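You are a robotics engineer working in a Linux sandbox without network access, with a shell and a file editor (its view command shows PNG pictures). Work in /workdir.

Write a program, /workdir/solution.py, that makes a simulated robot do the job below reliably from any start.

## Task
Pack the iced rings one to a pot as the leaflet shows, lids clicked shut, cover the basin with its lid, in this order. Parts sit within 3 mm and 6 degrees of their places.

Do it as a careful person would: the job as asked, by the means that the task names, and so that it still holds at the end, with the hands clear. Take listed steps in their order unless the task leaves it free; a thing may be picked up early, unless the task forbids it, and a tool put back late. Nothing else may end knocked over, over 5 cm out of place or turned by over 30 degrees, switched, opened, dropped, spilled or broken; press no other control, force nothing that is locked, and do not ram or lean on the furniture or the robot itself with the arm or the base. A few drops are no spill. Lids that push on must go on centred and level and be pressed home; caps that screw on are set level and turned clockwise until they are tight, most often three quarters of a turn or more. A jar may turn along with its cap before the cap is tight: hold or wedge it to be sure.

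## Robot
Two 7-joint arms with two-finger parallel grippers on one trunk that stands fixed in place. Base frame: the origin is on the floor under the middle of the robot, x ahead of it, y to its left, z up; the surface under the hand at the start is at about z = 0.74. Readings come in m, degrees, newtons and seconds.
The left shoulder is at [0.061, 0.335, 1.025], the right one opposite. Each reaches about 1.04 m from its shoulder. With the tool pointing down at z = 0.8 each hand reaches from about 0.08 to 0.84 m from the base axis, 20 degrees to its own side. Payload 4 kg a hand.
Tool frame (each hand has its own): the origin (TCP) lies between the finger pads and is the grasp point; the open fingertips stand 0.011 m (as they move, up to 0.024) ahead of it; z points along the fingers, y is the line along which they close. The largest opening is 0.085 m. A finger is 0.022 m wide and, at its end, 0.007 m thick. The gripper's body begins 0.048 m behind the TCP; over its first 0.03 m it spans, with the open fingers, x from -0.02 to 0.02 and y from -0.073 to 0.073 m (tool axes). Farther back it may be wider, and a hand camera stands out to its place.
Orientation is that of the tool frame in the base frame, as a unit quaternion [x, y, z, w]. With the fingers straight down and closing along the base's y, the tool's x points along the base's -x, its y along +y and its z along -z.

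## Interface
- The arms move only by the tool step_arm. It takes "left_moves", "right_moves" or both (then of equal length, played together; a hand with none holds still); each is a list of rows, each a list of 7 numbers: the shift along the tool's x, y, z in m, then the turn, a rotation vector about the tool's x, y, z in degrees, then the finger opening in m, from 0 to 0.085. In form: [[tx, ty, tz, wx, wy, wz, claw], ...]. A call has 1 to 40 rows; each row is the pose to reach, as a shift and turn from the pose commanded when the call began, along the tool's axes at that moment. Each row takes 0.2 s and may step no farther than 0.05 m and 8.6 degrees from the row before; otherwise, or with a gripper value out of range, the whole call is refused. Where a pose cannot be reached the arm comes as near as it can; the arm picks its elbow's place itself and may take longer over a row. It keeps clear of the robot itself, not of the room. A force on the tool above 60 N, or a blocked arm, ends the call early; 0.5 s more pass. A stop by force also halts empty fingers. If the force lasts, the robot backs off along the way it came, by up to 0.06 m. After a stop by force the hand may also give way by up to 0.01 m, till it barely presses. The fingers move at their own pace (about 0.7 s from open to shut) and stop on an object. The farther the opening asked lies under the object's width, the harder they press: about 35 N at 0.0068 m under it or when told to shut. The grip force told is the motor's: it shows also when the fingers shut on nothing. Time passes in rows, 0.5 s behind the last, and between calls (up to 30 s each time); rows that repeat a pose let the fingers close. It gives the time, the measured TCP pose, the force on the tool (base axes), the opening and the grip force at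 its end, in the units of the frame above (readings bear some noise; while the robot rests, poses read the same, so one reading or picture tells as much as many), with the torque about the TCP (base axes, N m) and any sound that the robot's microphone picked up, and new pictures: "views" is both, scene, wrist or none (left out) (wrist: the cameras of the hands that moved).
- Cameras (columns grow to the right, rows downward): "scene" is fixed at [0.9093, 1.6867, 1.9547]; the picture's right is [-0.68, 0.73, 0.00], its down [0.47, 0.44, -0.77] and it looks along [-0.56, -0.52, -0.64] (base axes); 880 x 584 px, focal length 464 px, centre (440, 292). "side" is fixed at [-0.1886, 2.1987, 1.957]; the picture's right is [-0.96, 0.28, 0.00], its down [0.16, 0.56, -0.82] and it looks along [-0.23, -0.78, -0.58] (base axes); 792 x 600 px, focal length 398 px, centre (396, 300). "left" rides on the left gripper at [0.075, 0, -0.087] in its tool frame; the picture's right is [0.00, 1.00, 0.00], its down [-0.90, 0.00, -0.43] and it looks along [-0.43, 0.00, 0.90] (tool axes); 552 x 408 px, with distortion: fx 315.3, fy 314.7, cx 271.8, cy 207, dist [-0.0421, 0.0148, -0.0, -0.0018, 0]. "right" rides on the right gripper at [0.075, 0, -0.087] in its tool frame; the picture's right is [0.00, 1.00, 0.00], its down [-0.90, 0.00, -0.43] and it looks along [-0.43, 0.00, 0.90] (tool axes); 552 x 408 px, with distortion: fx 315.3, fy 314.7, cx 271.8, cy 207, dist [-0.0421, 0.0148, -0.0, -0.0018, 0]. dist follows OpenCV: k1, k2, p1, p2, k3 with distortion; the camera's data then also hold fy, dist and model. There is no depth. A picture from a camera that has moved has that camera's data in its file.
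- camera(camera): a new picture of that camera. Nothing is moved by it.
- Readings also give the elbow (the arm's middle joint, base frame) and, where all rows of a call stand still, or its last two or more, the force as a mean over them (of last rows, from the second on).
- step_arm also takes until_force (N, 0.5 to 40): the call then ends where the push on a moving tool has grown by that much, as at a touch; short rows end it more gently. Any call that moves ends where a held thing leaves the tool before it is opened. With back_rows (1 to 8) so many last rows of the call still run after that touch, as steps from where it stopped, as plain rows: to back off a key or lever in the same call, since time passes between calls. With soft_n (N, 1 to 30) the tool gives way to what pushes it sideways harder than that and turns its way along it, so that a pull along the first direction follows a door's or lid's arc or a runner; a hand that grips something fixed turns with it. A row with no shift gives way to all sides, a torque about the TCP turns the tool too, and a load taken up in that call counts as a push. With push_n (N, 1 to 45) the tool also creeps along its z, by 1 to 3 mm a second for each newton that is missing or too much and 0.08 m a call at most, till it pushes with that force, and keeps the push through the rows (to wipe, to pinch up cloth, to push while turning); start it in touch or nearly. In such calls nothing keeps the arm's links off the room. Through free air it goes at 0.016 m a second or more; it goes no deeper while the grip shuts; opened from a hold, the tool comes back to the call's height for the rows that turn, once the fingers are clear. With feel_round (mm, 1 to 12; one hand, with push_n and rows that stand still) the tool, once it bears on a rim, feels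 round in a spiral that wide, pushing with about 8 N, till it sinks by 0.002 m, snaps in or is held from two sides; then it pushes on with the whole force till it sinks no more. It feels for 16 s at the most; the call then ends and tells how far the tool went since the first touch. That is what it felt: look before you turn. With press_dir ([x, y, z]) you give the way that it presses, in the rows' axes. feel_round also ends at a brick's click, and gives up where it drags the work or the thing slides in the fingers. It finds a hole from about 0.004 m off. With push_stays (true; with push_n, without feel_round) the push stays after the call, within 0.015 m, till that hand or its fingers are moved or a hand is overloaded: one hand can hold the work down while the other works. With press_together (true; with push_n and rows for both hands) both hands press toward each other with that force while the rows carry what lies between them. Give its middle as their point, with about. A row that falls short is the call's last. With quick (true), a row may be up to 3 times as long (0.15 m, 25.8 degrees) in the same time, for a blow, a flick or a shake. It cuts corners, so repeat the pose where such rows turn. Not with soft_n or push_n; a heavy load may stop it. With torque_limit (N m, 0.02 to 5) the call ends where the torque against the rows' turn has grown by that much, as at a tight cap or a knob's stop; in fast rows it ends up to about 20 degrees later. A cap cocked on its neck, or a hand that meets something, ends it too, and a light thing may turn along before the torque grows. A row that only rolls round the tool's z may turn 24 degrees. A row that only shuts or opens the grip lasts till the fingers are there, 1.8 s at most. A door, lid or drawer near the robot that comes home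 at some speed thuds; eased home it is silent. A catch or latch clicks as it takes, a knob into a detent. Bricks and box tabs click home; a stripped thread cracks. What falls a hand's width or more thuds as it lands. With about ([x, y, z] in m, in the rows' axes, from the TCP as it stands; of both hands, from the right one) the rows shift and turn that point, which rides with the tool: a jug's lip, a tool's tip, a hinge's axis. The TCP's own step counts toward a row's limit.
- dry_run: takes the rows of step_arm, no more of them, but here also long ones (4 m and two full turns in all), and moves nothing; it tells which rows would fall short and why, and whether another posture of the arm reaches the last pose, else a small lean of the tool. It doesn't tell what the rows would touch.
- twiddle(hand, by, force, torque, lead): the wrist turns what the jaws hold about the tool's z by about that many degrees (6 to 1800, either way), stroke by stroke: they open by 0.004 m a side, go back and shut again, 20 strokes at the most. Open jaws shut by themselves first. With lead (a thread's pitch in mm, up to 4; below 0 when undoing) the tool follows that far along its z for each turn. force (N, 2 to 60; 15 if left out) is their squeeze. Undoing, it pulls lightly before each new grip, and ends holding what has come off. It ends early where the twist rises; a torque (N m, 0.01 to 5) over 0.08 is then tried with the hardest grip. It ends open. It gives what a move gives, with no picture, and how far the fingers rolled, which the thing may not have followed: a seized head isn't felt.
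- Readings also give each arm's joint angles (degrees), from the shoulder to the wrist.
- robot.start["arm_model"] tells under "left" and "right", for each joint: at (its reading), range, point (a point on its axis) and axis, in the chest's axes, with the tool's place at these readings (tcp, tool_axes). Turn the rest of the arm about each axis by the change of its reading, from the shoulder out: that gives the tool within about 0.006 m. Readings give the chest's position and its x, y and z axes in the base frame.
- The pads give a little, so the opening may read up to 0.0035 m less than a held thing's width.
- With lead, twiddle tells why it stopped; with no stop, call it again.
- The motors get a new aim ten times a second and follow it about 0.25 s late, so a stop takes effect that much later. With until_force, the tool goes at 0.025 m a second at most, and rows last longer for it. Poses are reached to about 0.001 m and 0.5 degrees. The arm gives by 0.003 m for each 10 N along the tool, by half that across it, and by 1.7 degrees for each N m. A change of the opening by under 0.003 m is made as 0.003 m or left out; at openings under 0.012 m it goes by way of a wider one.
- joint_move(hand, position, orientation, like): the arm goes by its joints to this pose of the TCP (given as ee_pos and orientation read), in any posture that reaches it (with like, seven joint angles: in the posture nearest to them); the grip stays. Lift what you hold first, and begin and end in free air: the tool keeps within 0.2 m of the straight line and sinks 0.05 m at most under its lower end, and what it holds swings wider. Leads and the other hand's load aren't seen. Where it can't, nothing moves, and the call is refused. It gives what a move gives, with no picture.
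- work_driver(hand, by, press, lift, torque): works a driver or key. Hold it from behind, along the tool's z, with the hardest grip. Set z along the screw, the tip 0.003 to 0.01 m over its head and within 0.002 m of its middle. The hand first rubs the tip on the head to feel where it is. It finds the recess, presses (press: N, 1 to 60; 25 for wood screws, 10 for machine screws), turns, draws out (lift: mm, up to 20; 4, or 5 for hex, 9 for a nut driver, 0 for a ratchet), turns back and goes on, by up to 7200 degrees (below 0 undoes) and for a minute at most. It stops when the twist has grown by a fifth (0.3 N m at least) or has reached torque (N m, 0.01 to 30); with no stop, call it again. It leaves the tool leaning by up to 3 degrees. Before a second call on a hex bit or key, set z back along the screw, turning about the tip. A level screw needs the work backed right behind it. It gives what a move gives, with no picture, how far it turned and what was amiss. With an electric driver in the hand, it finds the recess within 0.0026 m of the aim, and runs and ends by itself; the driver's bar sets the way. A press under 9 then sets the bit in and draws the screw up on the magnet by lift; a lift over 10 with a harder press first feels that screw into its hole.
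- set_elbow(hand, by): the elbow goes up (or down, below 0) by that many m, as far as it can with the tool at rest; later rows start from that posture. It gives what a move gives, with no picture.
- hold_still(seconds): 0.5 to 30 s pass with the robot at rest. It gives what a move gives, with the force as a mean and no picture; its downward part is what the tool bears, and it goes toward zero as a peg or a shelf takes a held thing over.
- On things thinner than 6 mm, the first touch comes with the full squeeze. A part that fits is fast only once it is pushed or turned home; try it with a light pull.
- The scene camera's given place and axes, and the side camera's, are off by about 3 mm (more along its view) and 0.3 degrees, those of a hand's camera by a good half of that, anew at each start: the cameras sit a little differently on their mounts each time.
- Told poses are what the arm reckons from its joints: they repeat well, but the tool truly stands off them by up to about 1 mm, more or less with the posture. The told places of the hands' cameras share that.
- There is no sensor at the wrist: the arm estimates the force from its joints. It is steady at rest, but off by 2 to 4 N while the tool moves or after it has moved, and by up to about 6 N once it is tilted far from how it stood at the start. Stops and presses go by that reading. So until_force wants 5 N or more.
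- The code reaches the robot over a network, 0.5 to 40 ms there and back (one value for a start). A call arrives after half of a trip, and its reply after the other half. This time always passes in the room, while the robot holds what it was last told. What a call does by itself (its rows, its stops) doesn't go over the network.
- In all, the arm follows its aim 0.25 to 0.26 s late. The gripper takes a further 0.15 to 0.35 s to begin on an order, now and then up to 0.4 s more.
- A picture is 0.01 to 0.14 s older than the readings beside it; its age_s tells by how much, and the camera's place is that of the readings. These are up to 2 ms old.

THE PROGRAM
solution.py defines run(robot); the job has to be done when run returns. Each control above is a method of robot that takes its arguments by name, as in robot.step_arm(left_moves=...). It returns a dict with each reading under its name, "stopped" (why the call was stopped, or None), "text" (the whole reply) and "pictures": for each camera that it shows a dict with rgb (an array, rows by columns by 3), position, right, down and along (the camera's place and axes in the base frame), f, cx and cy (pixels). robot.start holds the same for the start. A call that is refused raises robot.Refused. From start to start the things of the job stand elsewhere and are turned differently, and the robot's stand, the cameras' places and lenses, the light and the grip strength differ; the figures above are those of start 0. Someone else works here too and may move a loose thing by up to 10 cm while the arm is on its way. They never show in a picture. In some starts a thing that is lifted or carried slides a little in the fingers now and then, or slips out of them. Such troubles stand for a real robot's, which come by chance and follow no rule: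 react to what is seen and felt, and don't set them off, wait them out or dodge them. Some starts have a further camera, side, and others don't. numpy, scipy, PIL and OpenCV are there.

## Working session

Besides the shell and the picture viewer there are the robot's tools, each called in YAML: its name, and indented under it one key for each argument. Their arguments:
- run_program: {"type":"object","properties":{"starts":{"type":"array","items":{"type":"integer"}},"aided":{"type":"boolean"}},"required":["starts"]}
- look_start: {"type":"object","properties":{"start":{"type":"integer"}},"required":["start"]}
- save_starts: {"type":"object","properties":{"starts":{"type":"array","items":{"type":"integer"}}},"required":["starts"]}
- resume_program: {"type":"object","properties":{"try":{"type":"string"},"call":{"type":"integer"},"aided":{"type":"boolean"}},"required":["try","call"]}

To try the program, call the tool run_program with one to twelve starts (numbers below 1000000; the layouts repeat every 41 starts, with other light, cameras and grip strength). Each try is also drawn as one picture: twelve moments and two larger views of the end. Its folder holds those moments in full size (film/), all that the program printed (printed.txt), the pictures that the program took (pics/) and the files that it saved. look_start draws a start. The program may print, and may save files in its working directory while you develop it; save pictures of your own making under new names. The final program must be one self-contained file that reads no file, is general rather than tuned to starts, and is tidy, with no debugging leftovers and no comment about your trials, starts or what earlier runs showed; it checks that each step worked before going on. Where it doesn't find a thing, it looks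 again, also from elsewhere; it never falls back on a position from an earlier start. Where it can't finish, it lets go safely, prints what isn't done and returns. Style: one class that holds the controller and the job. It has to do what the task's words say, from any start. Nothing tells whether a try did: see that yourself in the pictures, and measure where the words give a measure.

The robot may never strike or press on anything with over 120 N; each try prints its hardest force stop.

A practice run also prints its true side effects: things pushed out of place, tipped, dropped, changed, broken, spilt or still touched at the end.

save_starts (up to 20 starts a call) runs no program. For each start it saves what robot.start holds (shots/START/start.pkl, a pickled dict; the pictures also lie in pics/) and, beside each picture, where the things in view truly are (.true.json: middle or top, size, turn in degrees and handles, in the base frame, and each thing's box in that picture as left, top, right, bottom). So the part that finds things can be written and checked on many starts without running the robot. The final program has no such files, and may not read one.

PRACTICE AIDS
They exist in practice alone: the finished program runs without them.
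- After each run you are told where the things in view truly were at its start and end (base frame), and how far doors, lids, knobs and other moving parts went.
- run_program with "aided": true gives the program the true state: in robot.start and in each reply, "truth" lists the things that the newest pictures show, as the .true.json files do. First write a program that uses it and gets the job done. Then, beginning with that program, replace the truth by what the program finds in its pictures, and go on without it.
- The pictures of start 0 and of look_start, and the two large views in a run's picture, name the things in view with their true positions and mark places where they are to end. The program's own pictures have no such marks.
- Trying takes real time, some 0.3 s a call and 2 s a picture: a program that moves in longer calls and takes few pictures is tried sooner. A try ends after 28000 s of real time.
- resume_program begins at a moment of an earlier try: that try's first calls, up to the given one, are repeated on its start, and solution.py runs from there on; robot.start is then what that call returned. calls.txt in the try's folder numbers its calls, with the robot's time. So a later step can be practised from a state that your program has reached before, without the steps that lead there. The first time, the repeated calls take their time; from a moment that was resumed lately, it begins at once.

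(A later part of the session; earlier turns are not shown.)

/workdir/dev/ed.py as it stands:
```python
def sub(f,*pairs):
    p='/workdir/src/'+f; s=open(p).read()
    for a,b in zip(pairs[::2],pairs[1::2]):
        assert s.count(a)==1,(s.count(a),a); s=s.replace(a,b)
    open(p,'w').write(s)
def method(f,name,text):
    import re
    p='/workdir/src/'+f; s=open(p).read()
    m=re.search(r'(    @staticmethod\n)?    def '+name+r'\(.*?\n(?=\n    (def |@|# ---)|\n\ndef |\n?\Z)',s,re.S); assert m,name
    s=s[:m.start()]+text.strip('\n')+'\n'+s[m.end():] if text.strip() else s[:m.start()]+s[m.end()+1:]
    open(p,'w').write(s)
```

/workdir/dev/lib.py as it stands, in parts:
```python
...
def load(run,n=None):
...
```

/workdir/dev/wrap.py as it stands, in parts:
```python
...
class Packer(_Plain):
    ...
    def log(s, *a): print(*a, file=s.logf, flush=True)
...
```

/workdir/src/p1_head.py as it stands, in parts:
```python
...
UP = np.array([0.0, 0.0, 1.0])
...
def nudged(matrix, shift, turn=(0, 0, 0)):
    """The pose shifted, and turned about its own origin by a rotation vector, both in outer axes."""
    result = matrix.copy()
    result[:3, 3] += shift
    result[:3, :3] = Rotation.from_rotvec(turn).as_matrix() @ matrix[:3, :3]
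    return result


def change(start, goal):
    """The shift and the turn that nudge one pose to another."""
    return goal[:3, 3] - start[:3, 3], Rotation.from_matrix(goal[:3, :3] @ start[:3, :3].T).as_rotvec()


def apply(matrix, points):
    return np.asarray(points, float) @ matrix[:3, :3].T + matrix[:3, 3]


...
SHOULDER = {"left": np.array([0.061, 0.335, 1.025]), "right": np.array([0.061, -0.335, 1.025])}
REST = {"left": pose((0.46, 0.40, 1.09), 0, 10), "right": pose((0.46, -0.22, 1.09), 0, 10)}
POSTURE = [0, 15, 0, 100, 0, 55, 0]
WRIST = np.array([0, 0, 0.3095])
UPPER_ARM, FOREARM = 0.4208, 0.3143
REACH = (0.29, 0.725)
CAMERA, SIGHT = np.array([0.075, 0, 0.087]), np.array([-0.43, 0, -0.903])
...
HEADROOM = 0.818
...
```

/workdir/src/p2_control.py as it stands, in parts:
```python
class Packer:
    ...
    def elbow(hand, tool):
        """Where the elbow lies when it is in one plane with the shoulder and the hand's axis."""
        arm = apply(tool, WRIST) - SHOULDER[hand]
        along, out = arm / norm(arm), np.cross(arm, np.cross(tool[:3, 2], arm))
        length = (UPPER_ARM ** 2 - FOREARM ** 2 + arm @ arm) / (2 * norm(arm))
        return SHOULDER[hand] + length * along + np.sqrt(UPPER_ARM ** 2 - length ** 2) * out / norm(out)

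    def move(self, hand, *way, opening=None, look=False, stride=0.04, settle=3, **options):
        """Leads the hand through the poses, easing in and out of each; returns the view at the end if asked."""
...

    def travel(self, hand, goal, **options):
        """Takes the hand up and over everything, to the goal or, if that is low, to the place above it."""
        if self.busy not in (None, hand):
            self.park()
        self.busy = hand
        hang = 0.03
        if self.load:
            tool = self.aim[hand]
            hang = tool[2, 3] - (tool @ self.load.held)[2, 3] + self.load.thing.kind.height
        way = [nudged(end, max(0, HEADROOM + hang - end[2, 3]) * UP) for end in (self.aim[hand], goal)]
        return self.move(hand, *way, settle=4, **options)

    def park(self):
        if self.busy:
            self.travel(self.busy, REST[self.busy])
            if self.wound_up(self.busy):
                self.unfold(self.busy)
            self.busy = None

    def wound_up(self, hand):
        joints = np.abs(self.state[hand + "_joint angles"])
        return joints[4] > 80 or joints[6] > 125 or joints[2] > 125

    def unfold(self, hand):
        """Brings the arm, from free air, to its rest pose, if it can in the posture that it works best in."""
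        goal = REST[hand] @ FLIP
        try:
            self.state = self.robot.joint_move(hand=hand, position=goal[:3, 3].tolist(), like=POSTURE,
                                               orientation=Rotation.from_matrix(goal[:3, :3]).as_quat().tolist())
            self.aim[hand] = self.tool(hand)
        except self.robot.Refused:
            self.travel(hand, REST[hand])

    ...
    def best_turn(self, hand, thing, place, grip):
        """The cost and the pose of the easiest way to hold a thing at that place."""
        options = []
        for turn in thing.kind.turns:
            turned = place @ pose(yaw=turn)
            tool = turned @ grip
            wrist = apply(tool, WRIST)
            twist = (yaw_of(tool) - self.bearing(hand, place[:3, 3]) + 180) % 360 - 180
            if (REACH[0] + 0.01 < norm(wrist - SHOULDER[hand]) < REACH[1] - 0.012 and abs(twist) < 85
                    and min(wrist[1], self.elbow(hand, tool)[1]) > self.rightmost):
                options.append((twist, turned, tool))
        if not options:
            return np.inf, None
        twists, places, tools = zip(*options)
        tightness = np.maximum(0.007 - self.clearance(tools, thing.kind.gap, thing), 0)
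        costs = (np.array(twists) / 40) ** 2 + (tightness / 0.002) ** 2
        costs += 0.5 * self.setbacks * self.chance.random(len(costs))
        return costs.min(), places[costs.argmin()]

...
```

```bash
cd /workdir && cat src/p3_vision.py src/p4_find.py
```

```text
    # ------------------------------------------------------------------ pictures

    def make_view(self, hand, picture):
        """The picture with its camera's pose and a mask of the pixels that the fingers leave free."""
        axes = np.array([picture["right"], picture["down"], picture["along"]], float).T
        told = nudged(np.eye(4), picture["position"], Rotation.from_matrix(axes).as_rotvec())
        view = SimpleNamespace(
            hand=hand, told=told, camera=told @ self.mount[hand], tool=self.tool(hand),
            image=cv2.GaussianBlur(picture["rgb"].astype(np.float32), (0, 0), 0.7),
            free=np.zeros(picture["rgb"].shape[:2], np.uint8),
            focal=np.array([picture["f"], picture.get("fy", picture["f"])]),
            centre=np.array([picture["cx"], picture["cy"]]), lens=picture.get("dist", np.zeros(5)))
        view.free[3:-28, 3:-3] = 1
        return self.hiding(view, [apply(view.tool, part) for part in gripper(self.state[hand + "_width"])])

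    @staticmethod
    def unmasked(view):
        return SimpleNamespace(**{**vars(view), "free": np.ones_like(view.free)})

    def hiding(self, view, bodies, margin=5):
        """The view without the pixels of these convex bodies."""
        free = view.free.copy()
        for points in bodies:
            hull = cv2.convexHull(self.project(view, points).clip(-3000, 3000).astype(np.int32))
            cv2.fillConvexPoly(free, hull, 0)
            cv2.polylines(free, [hull], True, 0, 2 * margin)
        return SimpleNamespace(**{**vars(view), "free": free})

    @staticmethod
    def body(kind, place):
        solid = kind.solids[0]
        outline = loop(*solid.half, solid.radius, solid.top, UP, foot=(0, -solid.top - kind.height), spacing=0.004)
        return apply(place, np.vstack(outline[:, :2]))

    @staticmethod
    def project(view, points, camera=None):
        camera = view.camera if camera is None else camera
        local = (points - camera[:3, 3]) @ camera[:3, :3]
        depth = np.maximum(local[..., 2], 1e-3)
        x, y = (local[..., 0] / depth).clip(-3, 3), (local[..., 1] / depth).clip(-3, 3)
        k1, k2, p1, p2 = view.lens[:4]
        r = x * x + y * y
        gain = 1 + k1 * r + k2 * r * r
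        bent = [x * gain + 2 * p1 * x * y + p2 * (r + 2 * x * x), y * gain + p1 * (r + 2 * y * y) + 2 * p2 * x * y]
        return np.stack(bent, -1) * view.focal + view.centre

    @staticmethod
    def sample(image, pixels):
        pixels = pixels.astype(np.float32)
        return cv2.remap(image, pixels[..., 0], pixels[..., 1], cv2.INTER_LINEAR)

    def edges(self, view, model, place, reach):
        """Seeks each of the model's edge points across its edge, within reach pixels."""
        points = apply(place, model.points)
        pixels = self.project(view, points)
        along = self.project(view, points + 1e-4 * model.tangents @ place[:3, :3].T) - pixels
        along /= norm(along, axis=1, keepdims=True) + 1e-12
        out = np.c_[-along[:, 1], along[:, 0]]
        feet = self.project(view, apply(place, model.feet))
        lower = (((feet - pixels) * out).sum(1) > 0)[:, None]
        pixels = np.where(lower, feet, pixels)
        steps = np.arange(-reach - 1.5, reach + 1.51, 0.5)
        track = pixels[:, None] + steps[None, :, None] * out[:, None]
        profile = np.mean([self.sample(view.image, track + k * along[:, None]) for k in (-2, -1, 0, 1, 2)], 0)
        profile = np.einsum("nsc,nc->ns", profile, model.colours)
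        fall = (profile[:, :-4] - profile[:, 4:]) / 2
        rows, best = np.arange(len(points)), fall[:, 1:-1].argmax(1) + 1
        before, peak, after = fall[rows, best - 1], fall[rows, best], fall[rows, best + 1]
        offset = steps[best + 2] + 0.25 * np.clip((before - after) / np.minimum(before - 2 * peak + after, -1e-6), -1, 1)
        shown = self.sample(view.free, pixels[None])[0] > 0
        found = shown & (peak > model.contrast) & (peak >= np.maximum(before, after))
        found &= self.sample(view.free, (pixels + offset[:, None] * out)[None])[0] > 0
        return SimpleNamespace(points=np.where(lower, model.feet, model.points), out=out, offset=offset,
                               pixels=pixels + offset[:, None] * out, shown=shown, found=found)

    def misfit(self, view, edges, place, camera=None):
        error = ((self.project(view, apply(place, edges.points), camera) - edges.pixels) * edges.out).sum(1)
        return error[edges.found]

    def fit(self, view, model, place, free="xyw", reach=8):
        """Refines a pose along the free axes (x, y, z and turns u, v, w about them).

        Tells the share of the model's edge that shows, and the share of that which the picture bears out.
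        """
        scale = np.array([axis in free for axis in "xyzuvw"]) * [1e-3, 1e-3, 1e-3, 1e-2, 1e-2, 1e-2]
        basis = np.diag(scale)[scale > 0]
        rough = model.rough * view.focal[0] / norm((place - view.camera)[:3, 3])

        def changed(values):
            return nudged(place, *np.split(values @ basis, 2))

        for width in [w for w in (24, 14, 8, 5) if w <= reach] + [3, 2]:
            edges = self.edges(view, model, place, width + rough)
            if edges.found.sum() >= 8:
                place = changed(least_squares(
                    lambda values: np.r_[self.misfit(view, edges, changed(values)), 0.1 * values],
                    np.zeros(len(basis)), loss="cauchy", f_scale=0.25 * width * model.slack + rough, max_nfev=20).x)
        edges = self.edges(view, model, place, 3 + rough)
        borne_out = edges.found & (np.abs(edges.offset) < model.slack + rough)
        support = min([borne_out[part & edges.shown].mean() for part in model.parts
                       if edges.shown[part].sum() >= min(12, part.sum())], default=0.0)
        return SimpleNamespace(place=place, shown=edges.shown.mean(), support=support, good=support >= model.needs)

    def search(self, view, model, near, radius, yaws=(0,), count=1, blur=1.0):
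        """The level poses within the radius at which the picture's edges match the model best."""
        cell, size = 0.0015, norm(model.points[:, :2], axis=1).max()
        half, margin = int((radius + size) / cell) + 2, int(size / cell) + 2
        xs = np.arange(-half, half + 1) * cell
        grid = np.stack([*np.meshgrid(xs, xs, indexing="ij"), np.zeros((len(xs),) * 2)], -1)
        pixels = self.project(view, grid + near[:3, 3] + np.median(model.points[:, 2]) * UP)
        plan = cv2.GaussianBlur(self.sample(view.image, pixels), (0, 0), blur)
        free = cv2.erode(self.sample(view.free, pixels), np.ones((5, 5), np.uint8))
        fields = []
        for colour in np.unique(model.colours, axis=0):
            slope = np.stack(np.gradient(plan @ colour.astype(np.float32)), -1)
            slope *= (free / np.sqrt((slope ** 2).sum(-1) + (model.contrast / blur) ** 2))[..., None]
            fields.append(((model.colours == colour).all(1), slope.astype(np.float32)))
        scores = []
        for yaw in yaws:
            turn, score = pose(yaw=yaw)[:2, :2], 0
            for chosen, slope in fields:
                kernel = np.zeros((2 * margin + 1, 2 * margin + 1, 2), np.float32)
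                cells = np.rint(model.points[chosen, :2] @ turn.T / cell).astype(int) + margin
                np.add.at(kernel, tuple(cells.T), -model.normals[chosen, :2] @ turn.T / len(model.points))
                score = score + cv2.matchTemplate(slope, kernel, cv2.TM_CCORR)
            scores.append(score)
        score, best_yaw = np.max(scores, 0), np.argmax(scores, 0)
        grid = grid[margin:-margin, margin:-margin]
        score[norm(grid, axis=-1) > radius] = -1
        places = []
        while len(places) < count and score.max() > 0.1:
            peak = np.unravel_index(score.argmax(), score.shape)
            places.append(pose(near[:3, 3] + grid[peak], yaws[best_yaw[peak]]))
            score[norm(grid - grid[peak], axis=-1) < min(size, 0.03)] = -1
        return places

    # ------------------------------------------------------------------ finding things

    def add(self, kind, place, **traits):
        self.things.append(SimpleNamespace(**{"kind": kind, "place": place, "well": None, "icing": None, **traits}))
        return self.things[-1]

    def forget(self, things):
        self.things = [thing for thing in self.things if not any(thing is gone for gone in things)]

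    def loose(self, kind):
        return [thing for thing in self.things if thing.kind is kind and thing.well is None]

    def packed(self, kind, well):
        return next((thing for thing in self.things if thing.kind is kind and thing.well == well), None)

    def standing(self, kind, place):
        """The level pose that a thing of this kind has when it stands there."""
        floor = TABLE
        for base in (self.tray, self.basin, self.board):
            if base and base.kind is not kind:
                local, solid = apply(inv(base.place), place[:3, 3]), base.kind.solids[0]
                if (np.abs(local[:2]) < solid.half).all():
                    floor = base.place[2, 3] + base.kind.floor
        return pose([*place[:2, 3], floor + kind.height], yaw_of(place))

    def model_of(self, kind):
        if kind is not BOARD:
            return kind.model
        hollows = [edges for well, edges in zip(WELLS, WELL_EDGES) if not self.packed(POT, well)]
        hollows += [] if self.packed(SIGN, SLOT) else [SLOT_EDGES]
        return shape(*BOARD_EDGES, hints=hollows, contrast=2.5, needs=0.5, slack=2)

    def spot(self, view, kind, near, radius):
        """The pose of a large thing within the radius, if the view shows it."""
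        model = self.model_of(kind)
        for guess in self.search(view, model, near, radius, kind.yaws, count=3, blur=1.5):
            seen = self.fit(view, model, guess, "xyzw")
            error = seen.place[2, 3] - near[2, 3]
            if seen.good and seen.shown > 0.6 and abs(error) < 0.012:
                return nudged(seen.place, -error * UP)
        return None

    def find(self, kind, hand, near, radius=0.3):
        """Looks for a large thing from above, and again from other places till it shows."""
        other = next(other for other in SHOULDER if other != hand)
        for eye, x, y in ((hand, 0, 0), (hand, 0, 0.14), (hand, -0.12, 0), (other, 0, 0), (hand, 0.1, -0.06)):
            view = self.overlook(eye, np.array([near[0] + x, near[1] + y, TABLE]), 0.5)
            place = self.spot(view, kind, pose([*near[:2], TABLE + kind.height]), radius)
            if place is not None:
                return place
        raise RuntimeError(f"the {kind.name} is not to be seen")

    def shift(self, thing, place):
        """Notes a thing's new pose, and takes what is packed on the board along."""
        motion = place @ inv(thing.place)
        for one in self.things:
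            if one is thing or (thing is self.board and one.well is not None):
                one.place = motion @ one.place

    def unobstructed(self, view, target=None):
        """The view without the load and the things packed on the board, but for the target."""
        bodies = [self.body(thing.kind, thing.place) for thing in self.things
                  if thing.well is not None and thing is not target and thing.kind is not RING]
        if self.load:
            bodies.append(self.body(self.load.thing.kind, view.tool @ self.load.held))
        return self.hiding(view, bodies, margin=3)

    def still_there(self, view, thing):
        """Whether the view shows a large thing about where it was; notes its pose if so."""
        seen = self.fit(self.unobstructed(view), self.model_of(thing.kind), thing.place)
        if seen.good and apart(seen.place, thing.place) < 0.005:
            self.shift(thing, seen.place)
            return True
        return False

    def find_again(self, thing, hand):
        self.shift(thing, self.find(thing.kind, hand, thing.place[:3, 3], radius=0.15))

    def see_fingers(self, view):
        """The hand's pose as its own camera sees it, from the inner edges of the fingertips."""
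        opening = self.state[view.hand + "_width"]
        tips = [sides(loop(0.009, opening / 2, 0, -fingertip(opening), WOOD, spacing=0.001))[side] for side in (1, 3)]
        seen = self.fit(self.unmasked(view), shape(*tips, contrast=4, needs=0.6, slack=1.5), view.tool, "xyz", reach=14)
        if not seen.good:
            raise RuntimeError("the fingers are not to be seen")
        return seen.place

    def calibrate(self, hand):
        """Finds how the hand's camera sits on its mount, from three views of the board and one of the fingers."""
        model, outward = self.model_of(BOARD), 1 if hand == "left" else -1
        views, sightings = [], []
        for turn, pitch, distance in ((0, 28, 0.33), (-20, 45, 0.24), (38, 45, 0.26)):
            middle = self.board.place[:3, 3]
            view = self.overlook(hand, middle, distance, self.bearing(hand, middle) + outward * turn, pitch)
            place = self.spot(view, BOARD, self.board.place, 0.13)
            if place is None:
                self.find_again(self.board, hand)
                raise RuntimeError("the board is not where it was")
            self.shift(self.board, place)
            views.append(view)
            sightings.append(inv(view.camera) @ self.fit(view, model, place, "xyzuvw", reach=14).place)
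        close = self.travel(hand, pose(middle, self.bearing(hand, middle), 33), opening=0.045, look=True)
        fingers = inv(close.camera) @ self.see_fingers(close)

        def unknowns(values):
            return (nudged(np.eye(4), values[:3] * 1e-3, values[3:6] * 1e-3),
                    nudged(place, [*values[6:8] * 1e-3, 0], values[8] * 1e-3 * UP))

        def errors(values):
            mount, board = unknowns(values)
            changes = [change(board, view.told @ mount @ seen) for view, seen in zip(views, sightings)]
            return np.r_[values[:6] / [1.7, 1.7, 3, 5, 5, 5], (np.array(changes) / [[0.0007], [0.001]]).ravel(),
                         (inv(close.tool) @ close.told @ mount @ fingers)[1:3, 3] / [0.0003, 0.0015]]

        result = least_squares(errors, np.zeros(9))
        if np.abs(result.fun).max() > 6:
            raise RuntimeError("the views of the board disagree")
        self.mount[hand], board = unknowns(result.x)
        self.shift(self.board, board)

    def colour(self, view, place):
        """The colour of a ring or a knob, from the pixels that are not overexposed."""
        points = np.vstack([circle(radius, 0.004, UP, spacing=0.002) for radius in np.arange(0.007, 0.0165, 0.001)])
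        pixels = self.sample(view.image, self.project(view, apply(place, points[:, 0]))[None])[0]
        peak = pixels.max(1)
        red, green, blue = np.log(pixels[peak <= max(245, np.percentile(peak, 15))] + 1).T
        magenta = np.median(red + blue - 2 * green)
        warmth = np.median(red - blue)
        if abs(warmth) > 0.7:
            return "plain" if warmth > 0 else "blue"
        return "pink" if magenta > 0.12 else "green" if magenta < -0.1 else "white"

    def notice(self, view, kind, near, radius):
        """Brings the list of loose pots, lids or rings up to date with what the view shows within the radius."""
        known = [thing for thing in self.loose(kind) if apart(thing.place, near) < radius]
        guesses = [thing.place for thing in known]
        guesses += self.search(view, kind.model, self.standing(kind, near), radius, count=10)
        size, found = kind.solids[0].radius, []
        for index, guess in enumerate(guesses):
            others = [thing for thing in self.things if thing.well is not None or thing.kind is POT is not kind]
            if any(apart(guess, thing.place) < 1.5 * size for thing in found + others):
                continue
            seen = self.fit(view, kind.model, self.standing(kind, guess), "xy")
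            if seen.good and seen.shown > 0.6:
                thing = next((one for one in self.loose(kind) if apart(one.place, seen.place) < size), None)
                found.append(thing or self.add(kind, seen.place))
                found[-1].place = seen.place
                if kind is RING and seen.shown > 0.95:
                    found[-1].icing = self.colour(view, seen.place)
            elif index < len(known) and seen.shown > 0.9 and seen.support < 0.6 * kind.model.needs:
                self.forget([known[index]])
        return found

    def gather(self, kind, icing=None):
        """The loose things of a kind; looks where they are kept, and then round about, if none is known."""
        home, hand = (self.basin, "left") if kind is RING else (self.tray, "right")
        if self.lost is not None:
            lost, self.lost = self.standing(kind, self.lost), None
            self.forget(self.loose(kind))
            self.notice(self.overlook(self.busy, lost[:3, 3], 0.27, self.bearing(self.busy, lost[:3, 3])), kind, lost, 0.12)
        for x, y in (0, 0), (0.1, 0), (-0.1, 0), (0, 0.12), (0, -0.12), (None, None):
            things = [thing for thing in self.loose(kind) if thing.icing == icing]
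            if things:
                return things
            if x is None:
                break
            if x == y == 0 and self.setbacks:
                self.find_again(home, hand)
            near = self.standing(kind, nudged(home.place @ pose((kind.kept, 0, 0)), (x, y, 0)))
            self.notice(self.overlook(hand, near[:3, 3], 0.27), kind, near, 0.17)
        raise RuntimeError(f"no {icing or 'loose'} {kind.name} is to be seen")
```

```bash
cd /workdir && cat dev/sw.py dev/sw2.py dev/sw4.py; cat build.sh; cat dev/wrap.py; cat dev/resume.py; ls runs | tail -20
```

```text
import re,sys,glob,pickle,numpy as np
sys.path.insert(0,'/workdir/dev')
from kin import Kin,tool
st=pickle.load(open('/workdir/shots/0/start.pkl','rb')); K={h[0]:Kin(st,h) for h in('left','right')}
def swivel(S,E,W,sg):
    a=(W-S)/np.linalg.norm(W-S); up=np.array([0,0,1.])-a[2]*a; up/=np.linalg.norm(up); left=np.cross(up,a)
    return sg*np.degrees(np.arctan2((E-S)@left,(E-S)@up))
def rows(run,h):
    step=''
    for l in open(run+'/log.txt'):
        if l.startswith('====='): step=l[6:].rsplit(' ',1)[0]
        m=re.match(r'\s*([\d.]+) '+h+r' (\S+) n(\d+) p \[([^]]*)\] y(\S+) pi(\S+) .* q \[([^]]*)\] ey (\S+)',l)
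        if m:
            q=np.array(m[7].split(),float); p,R,P,Z=K[h].fk(q); S,E,W=P[1],P[3],P[5]; sg=1 if h=='r' else -1
            yield dict(t=float(m[1]),who=m[2],step=step,p=np.array(m[4].split(),float),yaw=float(m[5]),pitch=float(m[6]),q=q,ey=float(m[8]),sw=swivel(S,E,W,sg),al=swivel(S,W-R[:,2],W,sg),d=np.linalg.norm(W-S),W=W,E=E)
if __name__=='__main__':
    for r in rows('/workdir/runs/'+sys.argv[1],sys.argv[2]):
        if r['who'].endswith('travel') and float(sys.argv[3])<=r['t']<=float(sys.argv[4]):
            print(r['t'],r['who'].split('>')[-2][:8].ljust(8),r['p'].round(2),f"y{r['yaw']:.0f} p{r['pitch']:.0f} d{r['d']:.2f} sw {r['sw']:.0f} al {r['al']:.0f}",r['q'].astype(int),r['ey'])
import sys; sys.path.insert(0,'/workdir/dev')
from sw import *
from scipy.spatial.transform import Rotation as Rot
def follow(k,q,p1,R1,n=12,W=np.ones(7)):
    p0,R0,_,_=k.fk(q); rv=Rot.from_matrix(R1@R0.T).as_rotvec(); q=q.astype(float)
    for s in np.arange(1,n+1)/n:
        p=p0+s*(p1-p0); R=Rot.from_rotvec(s*rv).as_matrix()@R0
        for _ in range(2):
            a,B,P,Z=k.fk(q); e=np.r_[p-a,.3*Rot.from_matrix(R@B.T).as_rotvec()]; J=np.vstack([np.cross(Z,a-P).T,.3*Z.T])
            q=q+np.degrees(W*(J.T@np.linalg.solve((J*W)@J.T+1e-4*np.eye(6),e)))
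    return q
def sw(k,q,sg):
    p,R,P,Z=k.fk(q); return swivel(P[1],P[3],P[5],sg)
if __name__=='__main__':
  out=[]
  for run in ('020_start4','020_start6'):
    R=list(rows('/workdir/runs/'+run,'r'))
    for a,b in zip(R,R[1:]):
        if b['who'].endswith('travel') and b['t']-a['t']<8 and np.linalg.norm(a['p']-b['p'])>.1:
            p,B,_,_=K['r'].fk(b['q']); q=follow(K['r'],a['q'],p,B)
            out.append((a['sw'],b['sw'],sw(K['r'],q,1),b['al'],a['q'][5],b['q'][5]))
  out=np.array(out); print(out[:40].round(0)); print(np.abs(out[:,1]-out[:,2]).mean(),np.abs(out[:,1]-out[:,0]).mean())
import sys; sys.path.insert(0,'/workdir/dev')
from sw2 import *
from scipy.optimize import least_squares
def posture(k,p,R,s,q):
    def f(q):
        a,B,P,Z=k.fk(q); return np.r_[(p-a)*1e3,300*Rot.from_matrix(R@B.T).as_rotvec(),swivel(P[1],P[3],P[5],1)-s]
    return least_squares(f,q).x
def glide(k,q,s):
    p,R=k.fk(q)[:2]
    for t in np.linspace(sw(k,q,1),s,4)[1:]: q=posture(k,p,R,t,q)
    return q
h=sys.argv[1]; k=K[h]; rest=(np.array([.46,-.22 if h=='r' else .4,1.09]),tool(0,10))
runs=sorted(glob.glob('/workdir/runs/020_*')+glob.glob('/workdir/runs/018_*'))
data={}
for run in runs:
    ty=float(re.search(r'fit TRAY spot ok.*?\[ *\S+ +(\S+)',open(run+'/log.txt').read())[1])
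    data[run]=(ty,[(r,*k.fk(r['q'])[:2]) for r in rows(run,h) if r['who'].endswith('travel') or r['who'].endswith('lower')])
for s0,band in eval(sys.argv[2]):
    q0=posture(k,*rest,s0,np.array([80,25,90,95,-25,75,10.])); print('rest',s0,band,q0.round())
    for run,(ty,R) in data.items():
        q=q0.copy(); n=0; M=[]; bad=0
        for r,p,B in R:
            a=k.fk(q)[0]
            if r['who'].endswith('travel') and abs(sw(k,q,1)-s0)>band:
                if sw(k,q,1)<5 or q[5]<0: bad+=1; q=q0.copy()
                else: q=glide(k,q,s0); n+=1
            s1=sw(k,q,1); q=follow(k,q,p,B,n=int(np.linalg.norm(a-p)/.04)+4); P=k.fk(q)[2]
            if len(sys.argv)>3 and (sw(k,q,1)<12 or q[5]<15 or abs(q[[0,2,4,6]]).max()>160) and r["who"].endswith("travel"): print("     ",r["step"],r["who"][-22:],a.round(2),p.round(2),r["yaw"],r["pitch"],"sw",round(s1),round(sw(k,q,1)),"al",round(r["al"]),q.round())
            M.append((P[3][1]-ty,sw(k,q,1),q[5],abs(q[[0,2,4,6]]).max(),P[3][1],P[3][2]))
        M=np.array(M); print(f"  {run[-11:]} resets {n} bad {bad} margin {M[:,0].min():.3f} sw {M[:,1].min():.0f}..{M[:,1].max():.0f} q6 {M[:,2].min():.0f}..{M[:,2].max():.0f} qmax {M[:,3].max():.0f} ey {M[:,4].min():.2f}..{M[:,4].max():.2f} ez {M[:,5].min():.2f}")
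#!/bin/bash
cd /workdir; cat src/p1_head.py src/p2_control.py src/p3_vision.py src/p4_find.py src/p5_job.py > dev/clean.py
if [ "$1" = clean ]; then cp dev/clean.py solution.py; else cat dev/clean.py dev/wrap.py $1 > solution.py; fi
python3 -c "exec(open('/workdir/solution.py').read())" && wc -l solution.py


# ---- development wrapper
import pickle, sys, time, traceback
_Plain = Packer
def _truth(s):
    t = s.get("truth") or []
    return t["things"] if isinstance(t, dict) else t
class Packer(_Plain):
    def __init__(s, robot):
        s.logf = open("log.txt", "w"); s.nv = 0; s.cur = ""; s.t0 = time.time()
        super().__init__(robot)
        s.skip = None
        if "RESUME" in globals():
            import base64
            d = pickle.loads(base64.b64decode(RESUME)); s.skip = d["step"]; s.mount = d["mount"]; s.busy = d["busy"]
            s.rightmost = d["rightmost"]; s.opening = d["opening"]
            K = {k.name: k for k in (BOARD, TRAY, BASIN, COVER, SIGN, POT, LID, RING)}
            for t in d["things"]:
                t = dict(t); t = s.add(K[t.pop("kind")], **t)
                for a, k in (("board", BOARD), ("tray", TRAY), ("basin", BASIN), ("cover", COVER)):
                    if t.kind is k: setattr(s, a, t)
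    def snapshot(s, name):
        pickle.dump(dict(step=name, time=s.state["time_s"], mount=s.mount, busy=s.busy, rightmost=s.rightmost, opening=s.opening,
                         things=[{**vars(t), "kind": t.kind.name} for t in s.things]), open("s_" + name.replace(" ", "_") + ".pkl", "wb"))
    def log(s, *a): print(*a, file=s.logf, flush=True)
    def who(s):
        f = sys._getframe(2); n = []
        while f and f.f_code.co_name not in ("persist", "work"):
            if f.f_code.co_name not in ("move", "play", "make_view", "fit", "wrapped"): n.append(f.f_code.co_name)
            f = f.f_back
        return ">".join(n[::-1])
    def persist(s, name, step):
        if s.skip not in (None, name): return True
        s.skip = None
        if name == globals().get("STOP"): s.skip = "nothing"; return True
        s.snapshot(name)
        s.cur = name; s.log("=====", name, round(time.time() - s.t0))
        def wrapped():
            try: step()
            except Exception as e:
                s.log("!!!!", repr(e))
                if not isinstance(e, RuntimeError): s.log(traceback.format_exc())
                raise
        return super().persist(name, wrapped)
    def play(s, hand, poses, **o):
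        s.calls = getattr(s, "calls", 0) + 1
        try: super().play(hand, poses, **o)
        finally:
            d = s.state; T = s.tool(hand); sh, tu = change(poses[-1], T)
            extra = [l for l in d["text"].split("\n") if not l.startswith(("left_", "right_", "chest", "time_s", "pictures")) and "joints allow" not in l]
            s.log(f"{d['time_s']:6.1f} {hand[0]} {s.who()} n{len(poses)} p", T[:3, 3].round(4), f"y{yaw_of(T):.0f} pi{np.degrees(np.arcsin(T[2,0])):.0f} e", (sh * 1e3).round(1), f"{np.degrees(norm(tu)):.1f} F", d[hand + "_contact_force"], "w", d[hand + "_width"], d[hand + "_finger_force"], "q", np.round(d[hand + "_joint angles"]).astype(int), "ey", round(d[hand + "_elbow"][1], 2), str(extra)[:200] if extra else "")
    def make_view(s, hand, picture):
        v = super().make_view(hand, picture); s.nv += 1; v.n = s.nv; v.truth = _truth(s.state)
        keep = {k: x for k, x in s.state.items() if k != "pictures"}
        pic = dict(picture); pic["rgb"] = cv2.imencode(".png", picture["rgb"], [cv2.IMWRITE_PNG_COMPRESSION, 1])[1]
        pickle.dump(dict(state=keep, hand=hand, picture=pic, mount=s.mount, step=s.cur, who=s.who(),
                         load=s.load and (s.load.thing.kind.name, s.load.held),
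                         things=[(t.kind.name, t.place, t.well, t.icing) for t in s.things]), open(f"v{s.nv:03d}.pkl", "wb"))
        s.log(f"   view {s.nv}")
        return v
    def fit(s, view, model, place, free="xyw", reach=8):
        r = super().fit(view, model, place, free, reach)
        names = {id(v): k for k, v in globals().items()}; names.update({id(v.model): k for k, v in globals().items() if hasattr(v, "model")})
        nm = names.get(id(model), "BOARD"); who = s.who().split(">")[-1]
        tn = {"EMP": "biscuit pot", "POT": "biscuit pot", "RIN": "iced ring", "LID": "pot lid", "SIG": "flavour sign", "BOA": "filling board", "COV": "wide blue lid", "KNO": "wide blue lid", "BAS": "shallow blue basin"}.get(nm[:3])
        c = [t for t in getattr(view, "truth", []) if t["name"] == tn]; err = ""
        if c:
            t = min(c, key=lambda t: norm(np.array(t["centre"][:2]) - r.place[:2, 3]))
            if norm(r.place[:2, 3] - t['centre'][:2]) < .02: err = f"err {((r.place[:2, 3] - t['centre'][:2]) * 1e3).round(1)} top {t['foot_top_z'][1]} tilt {t['tilt']}"
        if who != "notice" or r.good or r.support > .4:
            s.log(f"     fit {nm} {who} {'ok' if r.good else 'NO'} sup {r.support:.2f} sh {r.shown:.2f}", r.place[:3, 3].round(4), f"y{yaw_of(r.place):.1f} d", ((r.place - place)[:3, 3] * 1e3).round(1), err)
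        return r
    def plan(s, things, goal, usual):
        t = time.time(); p = super().plan(things, goal, usual); T = p.place @ p.grip
        s.log(f"   plan {p.hand} {p.thing.kind.name}", p.place[:2, 3].round(3), f"yaw {yaw_of(T):.0f} pitch {np.degrees(np.arcsin(T[2,0])):.0f} clear {s.clearance([T], p.thing.kind.gap, p.thing)[0]*1e3:.1f} t {time.time()-t:.1f}")
        return p
np.set_printoptions(suppress=True, linewidth=200)
import sys,pickle,base64,os,re
run,step=sys.argv[1:3]; d=pickle.load(open(f'/workdir/runs/{run}/s_{step}.pkl','rb'))
open('/workdir/dev/x_res.py','w').write(f'\nRESUME={base64.b64encode(pickle.dumps(d)).decode()!r}\n'+(f'STOP={sys.argv[3].replace("_"," ")!r}\n' if len(sys.argv)>3 else '')+(open(os.environ['X']).read() if 'X' in os.environ else ''))
os.system('/workdir/build.sh dev/x_res.py')
print([l.strip() for l in open(f'/workdir/runs/{run}/calls.txt') if abs(float(l.split()[1])-d['time'])<.15])
010_start36
010_start4
010_start5
011_start0
012_start0
013_start0
014_start0
015_start0
016_start0
017_start0
018_start1
018_start2
018_start23
019_start23
020_start3
020_start4
020_start5
020_start6
020_start7
020_start8
```

```bash
cd /workdir && cat dev/ed.py && python3 - <<'E'
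import pickle
st=pickle.load(open('shots/0/start.pkl','rb'))
for h in ('left','right'):
    m=st['arm_model'][h]
    print(h,[j['range'] for j in (m['joints'] if isinstance(m,dict) and 'joints' in m else m)])
E
python3 dev/sw4.py r "[(48,10)]"
```

```text
def sub(f,*pairs):
    p='/workdir/src/'+f; s=open(p).read()
    for a,b in zip(pairs[::2],pairs[1::2]):
        assert s.count(a)==1,(s.count(a),a); s=s.replace(a,b)
    open(p,'w').write(s)
def method(f,name,text):
    import re
    p='/workdir/src/'+f; s=open(p).read()
    m=re.search(r'(    @staticmethod\n)?    def '+name+r'\(.*?\n(?=\n    (def |@|# ---)|\n\ndef |\n?\Z)',s,re.S); assert m,name
    s=s[:m.start()]+text.strip('\n')+'\n'+s[m.end():] if text.strip() else s[:m.start()]+s[m.end()+1:]
    open(p,'w').write(s)
rest 48 10 [ 80.  31. 101.  93. -34.  83.  21.]
  /018_start1 resets 11 bad 2 margin -0.017 sw 5..77 q6 -16..84 qmax 146 ey -0.28..0.07 ez 1.04
  /018_start2 resets 12 bad 1 margin 0.150 sw 13..61 q6 -29..83 qmax 152 ey -0.20..0.04 ez 1.14
  018_start23 resets 22 bad 3 margin -0.018 sw -2..88 q6 -34..84 qmax 135 ey -0.20..0.07 ez 1.00
  /020_start3 resets 7 bad 2 margin -0.000 sw 11..73 q6 -31..85 qmax 157 ey -0.27..0.06 ez 1.07
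  /020_start4 resets 23 bad 1 margin 0.177 sw 21..66 q6 -22..93 qmax 129 ey -0.22..0.01 ez 1.16
  /020_start5 resets 14 bad 1 margin -0.041 sw 8..79 q6 -21..83 qmax 133 ey -0.28..0.07 ez 1.03
  /020_start6 resets 9 bad 2 margin 0.006 sw -5..67 q6 -72..85 qmax 172 ey -0.34..0.04 ez 1.15
  /020_start7 resets 7 bad 2 margin 0.075 sw 12..67 q6 -30..83 qmax 155 ey -0.20..0.06 ez 1.10
  /020_start8 resets 11 bad 4 margin 0.031 sw -5..84 q6 -11..84 qmax 145 ey -0.26..0.06 ez 1.04Traceback (most recent call last):
  File "<stdin>", line 5, in <module>
TypeError: string indices must be integers, not 'str'
```

```bash
cd /workdir && cp -r src bak/src_1000 && python3 - <<'E'
import sys; sys.path.insert(0,'dev')
from ed import *
sub('p1_head.py','POSTURE = [0, 15, 0, 100, 0, 55, 0]\n','POSTURE = {"left": [0, 15, 0, 100, 0, 55, 0], "right": [80, 31, 101, 93, -34, 83, 21]}\nLEAN = {"left": 0, "right": 48}\n',
 'UPPER_ARM, FOREARM = 0.4208, 0.3143\n','')
method('p2_control.py','elbow','''
    def lean(self, hand):
        """How far the elbow leans to the left, and by how much it would have to rise to lean as it should."""
        axis = apply(self.tool(hand), WRIST) - SHOULDER[hand]
        left = np.cross(UP, axis) / norm(axis[:2])
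        up = np.cross(axis, left) / norm(axis)
        x, y = np.array([up, left]) @ (self.state[hand + "_elbow"] - SHOULDER[hand])
        return np.degrees(np.arctan2(y, x)), (np.hypot(x, y) * np.cos(np.radians(LEAN[hand])) - x) * up[2]
''')
method('p2_control.py','travel','''
    def travel(self, hand, goal, **options):
        """Takes the hand up and over everything, to the goal or, if that is low, to the place above it."""
        if self.busy not in (None, hand):
            self.park()
        self.busy = hand
        hang = 0.03
        if self.load:
            tool = self.aim[hand]
            hang = tool[2, 3] - (tool @ self.load.held)[2, 3] + self.load.thing.kind.height
        way = [nudged(end, max(0, HEADROOM + hang - end[2, 3]) * UP) for end in (self.aim[hand], goal)]
        if hand == "right" and abs(self.lean(hand)[0] - LEAN[hand]) > 10:
            self.move(hand, way.pop(0))
            self.tuck(hand)
        return self.move(hand, *way, settle=4, **options)

    def tuck(self, hand):
        """Leans the elbow inwards again, away from the wall."""
        lean, rise = self.lean(hand)
        if lean > 5:
            self.state = self.robot.set_elbow(hand=hand, by=float(rise))
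        else:
            self.move(hand, REST[hand])
            self.unfold(hand)
''')
method('p2_control.py','wound_up','''
    def wound_up(self, hand):
        joints = self.state[hand + "_joint angles"]
        drift = np.abs(np.subtract(joints, POSTURE[hand]))
        return joints[5] < 0 or drift[4] > 80 or drift[6] > 125 or abs(self.lean(hand)[0] - LEAN[hand]) > 40
''')
sub('p2_control.py','like=POSTURE,','like=POSTURE[hand],','''        except self.robot.Refused:
            self.travel(hand, REST[hand])''','''        except self.robot.Refused:
            self.move(hand, REST[hand])''',
'''                    and min(wrist[1], self.elbow(hand, tool)[1]) > self.rightmost):''','''                    and wrist[1] > self.rightmost):''',
'''            if self.wound_up(self.busy):
                self.unfold(self.busy)
''','''            self.unfold(self.busy)
''')
s=open('dev/wrap.py').read()
s=s.replace('''    def make_view(s''','''    def tuck(s, hand):
        a = s.lean(hand); T = s.tool(hand); super().tuck(hand); d = s.state
        s.log(f"   tuck {a[0]:.0f} by {a[1]:.3f} -> {s.lean(hand)[0]:.0f} moved", (change(T, s.tool(hand))[0]*1e3).round(1), np.round(d[hand + "_joint angles"]).astype(int), d["stopped"], [l for l in d["text"].split("\\n") if not l.startswith(("left_", "right_", "chest", "time_s", "pictures"))])
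    def unfold(s, hand):
        q = np.round(s.state[hand + "_joint angles"]).astype(int); super().unfold(hand); d = s.state
        s.log(f"   unfold {hand}", q, np.round(d[hand + "_joint angles"]).astype(int), f"{s.lean(hand)[0]:.0f}", d["stopped"], (change(REST[hand], s.tool(hand))[0]*1e3).round(1))
    def make_view(s''',1)
open('dev/wrap.py','w').write(s)
E
./build.sh
```

```text
1193 solution.py
```

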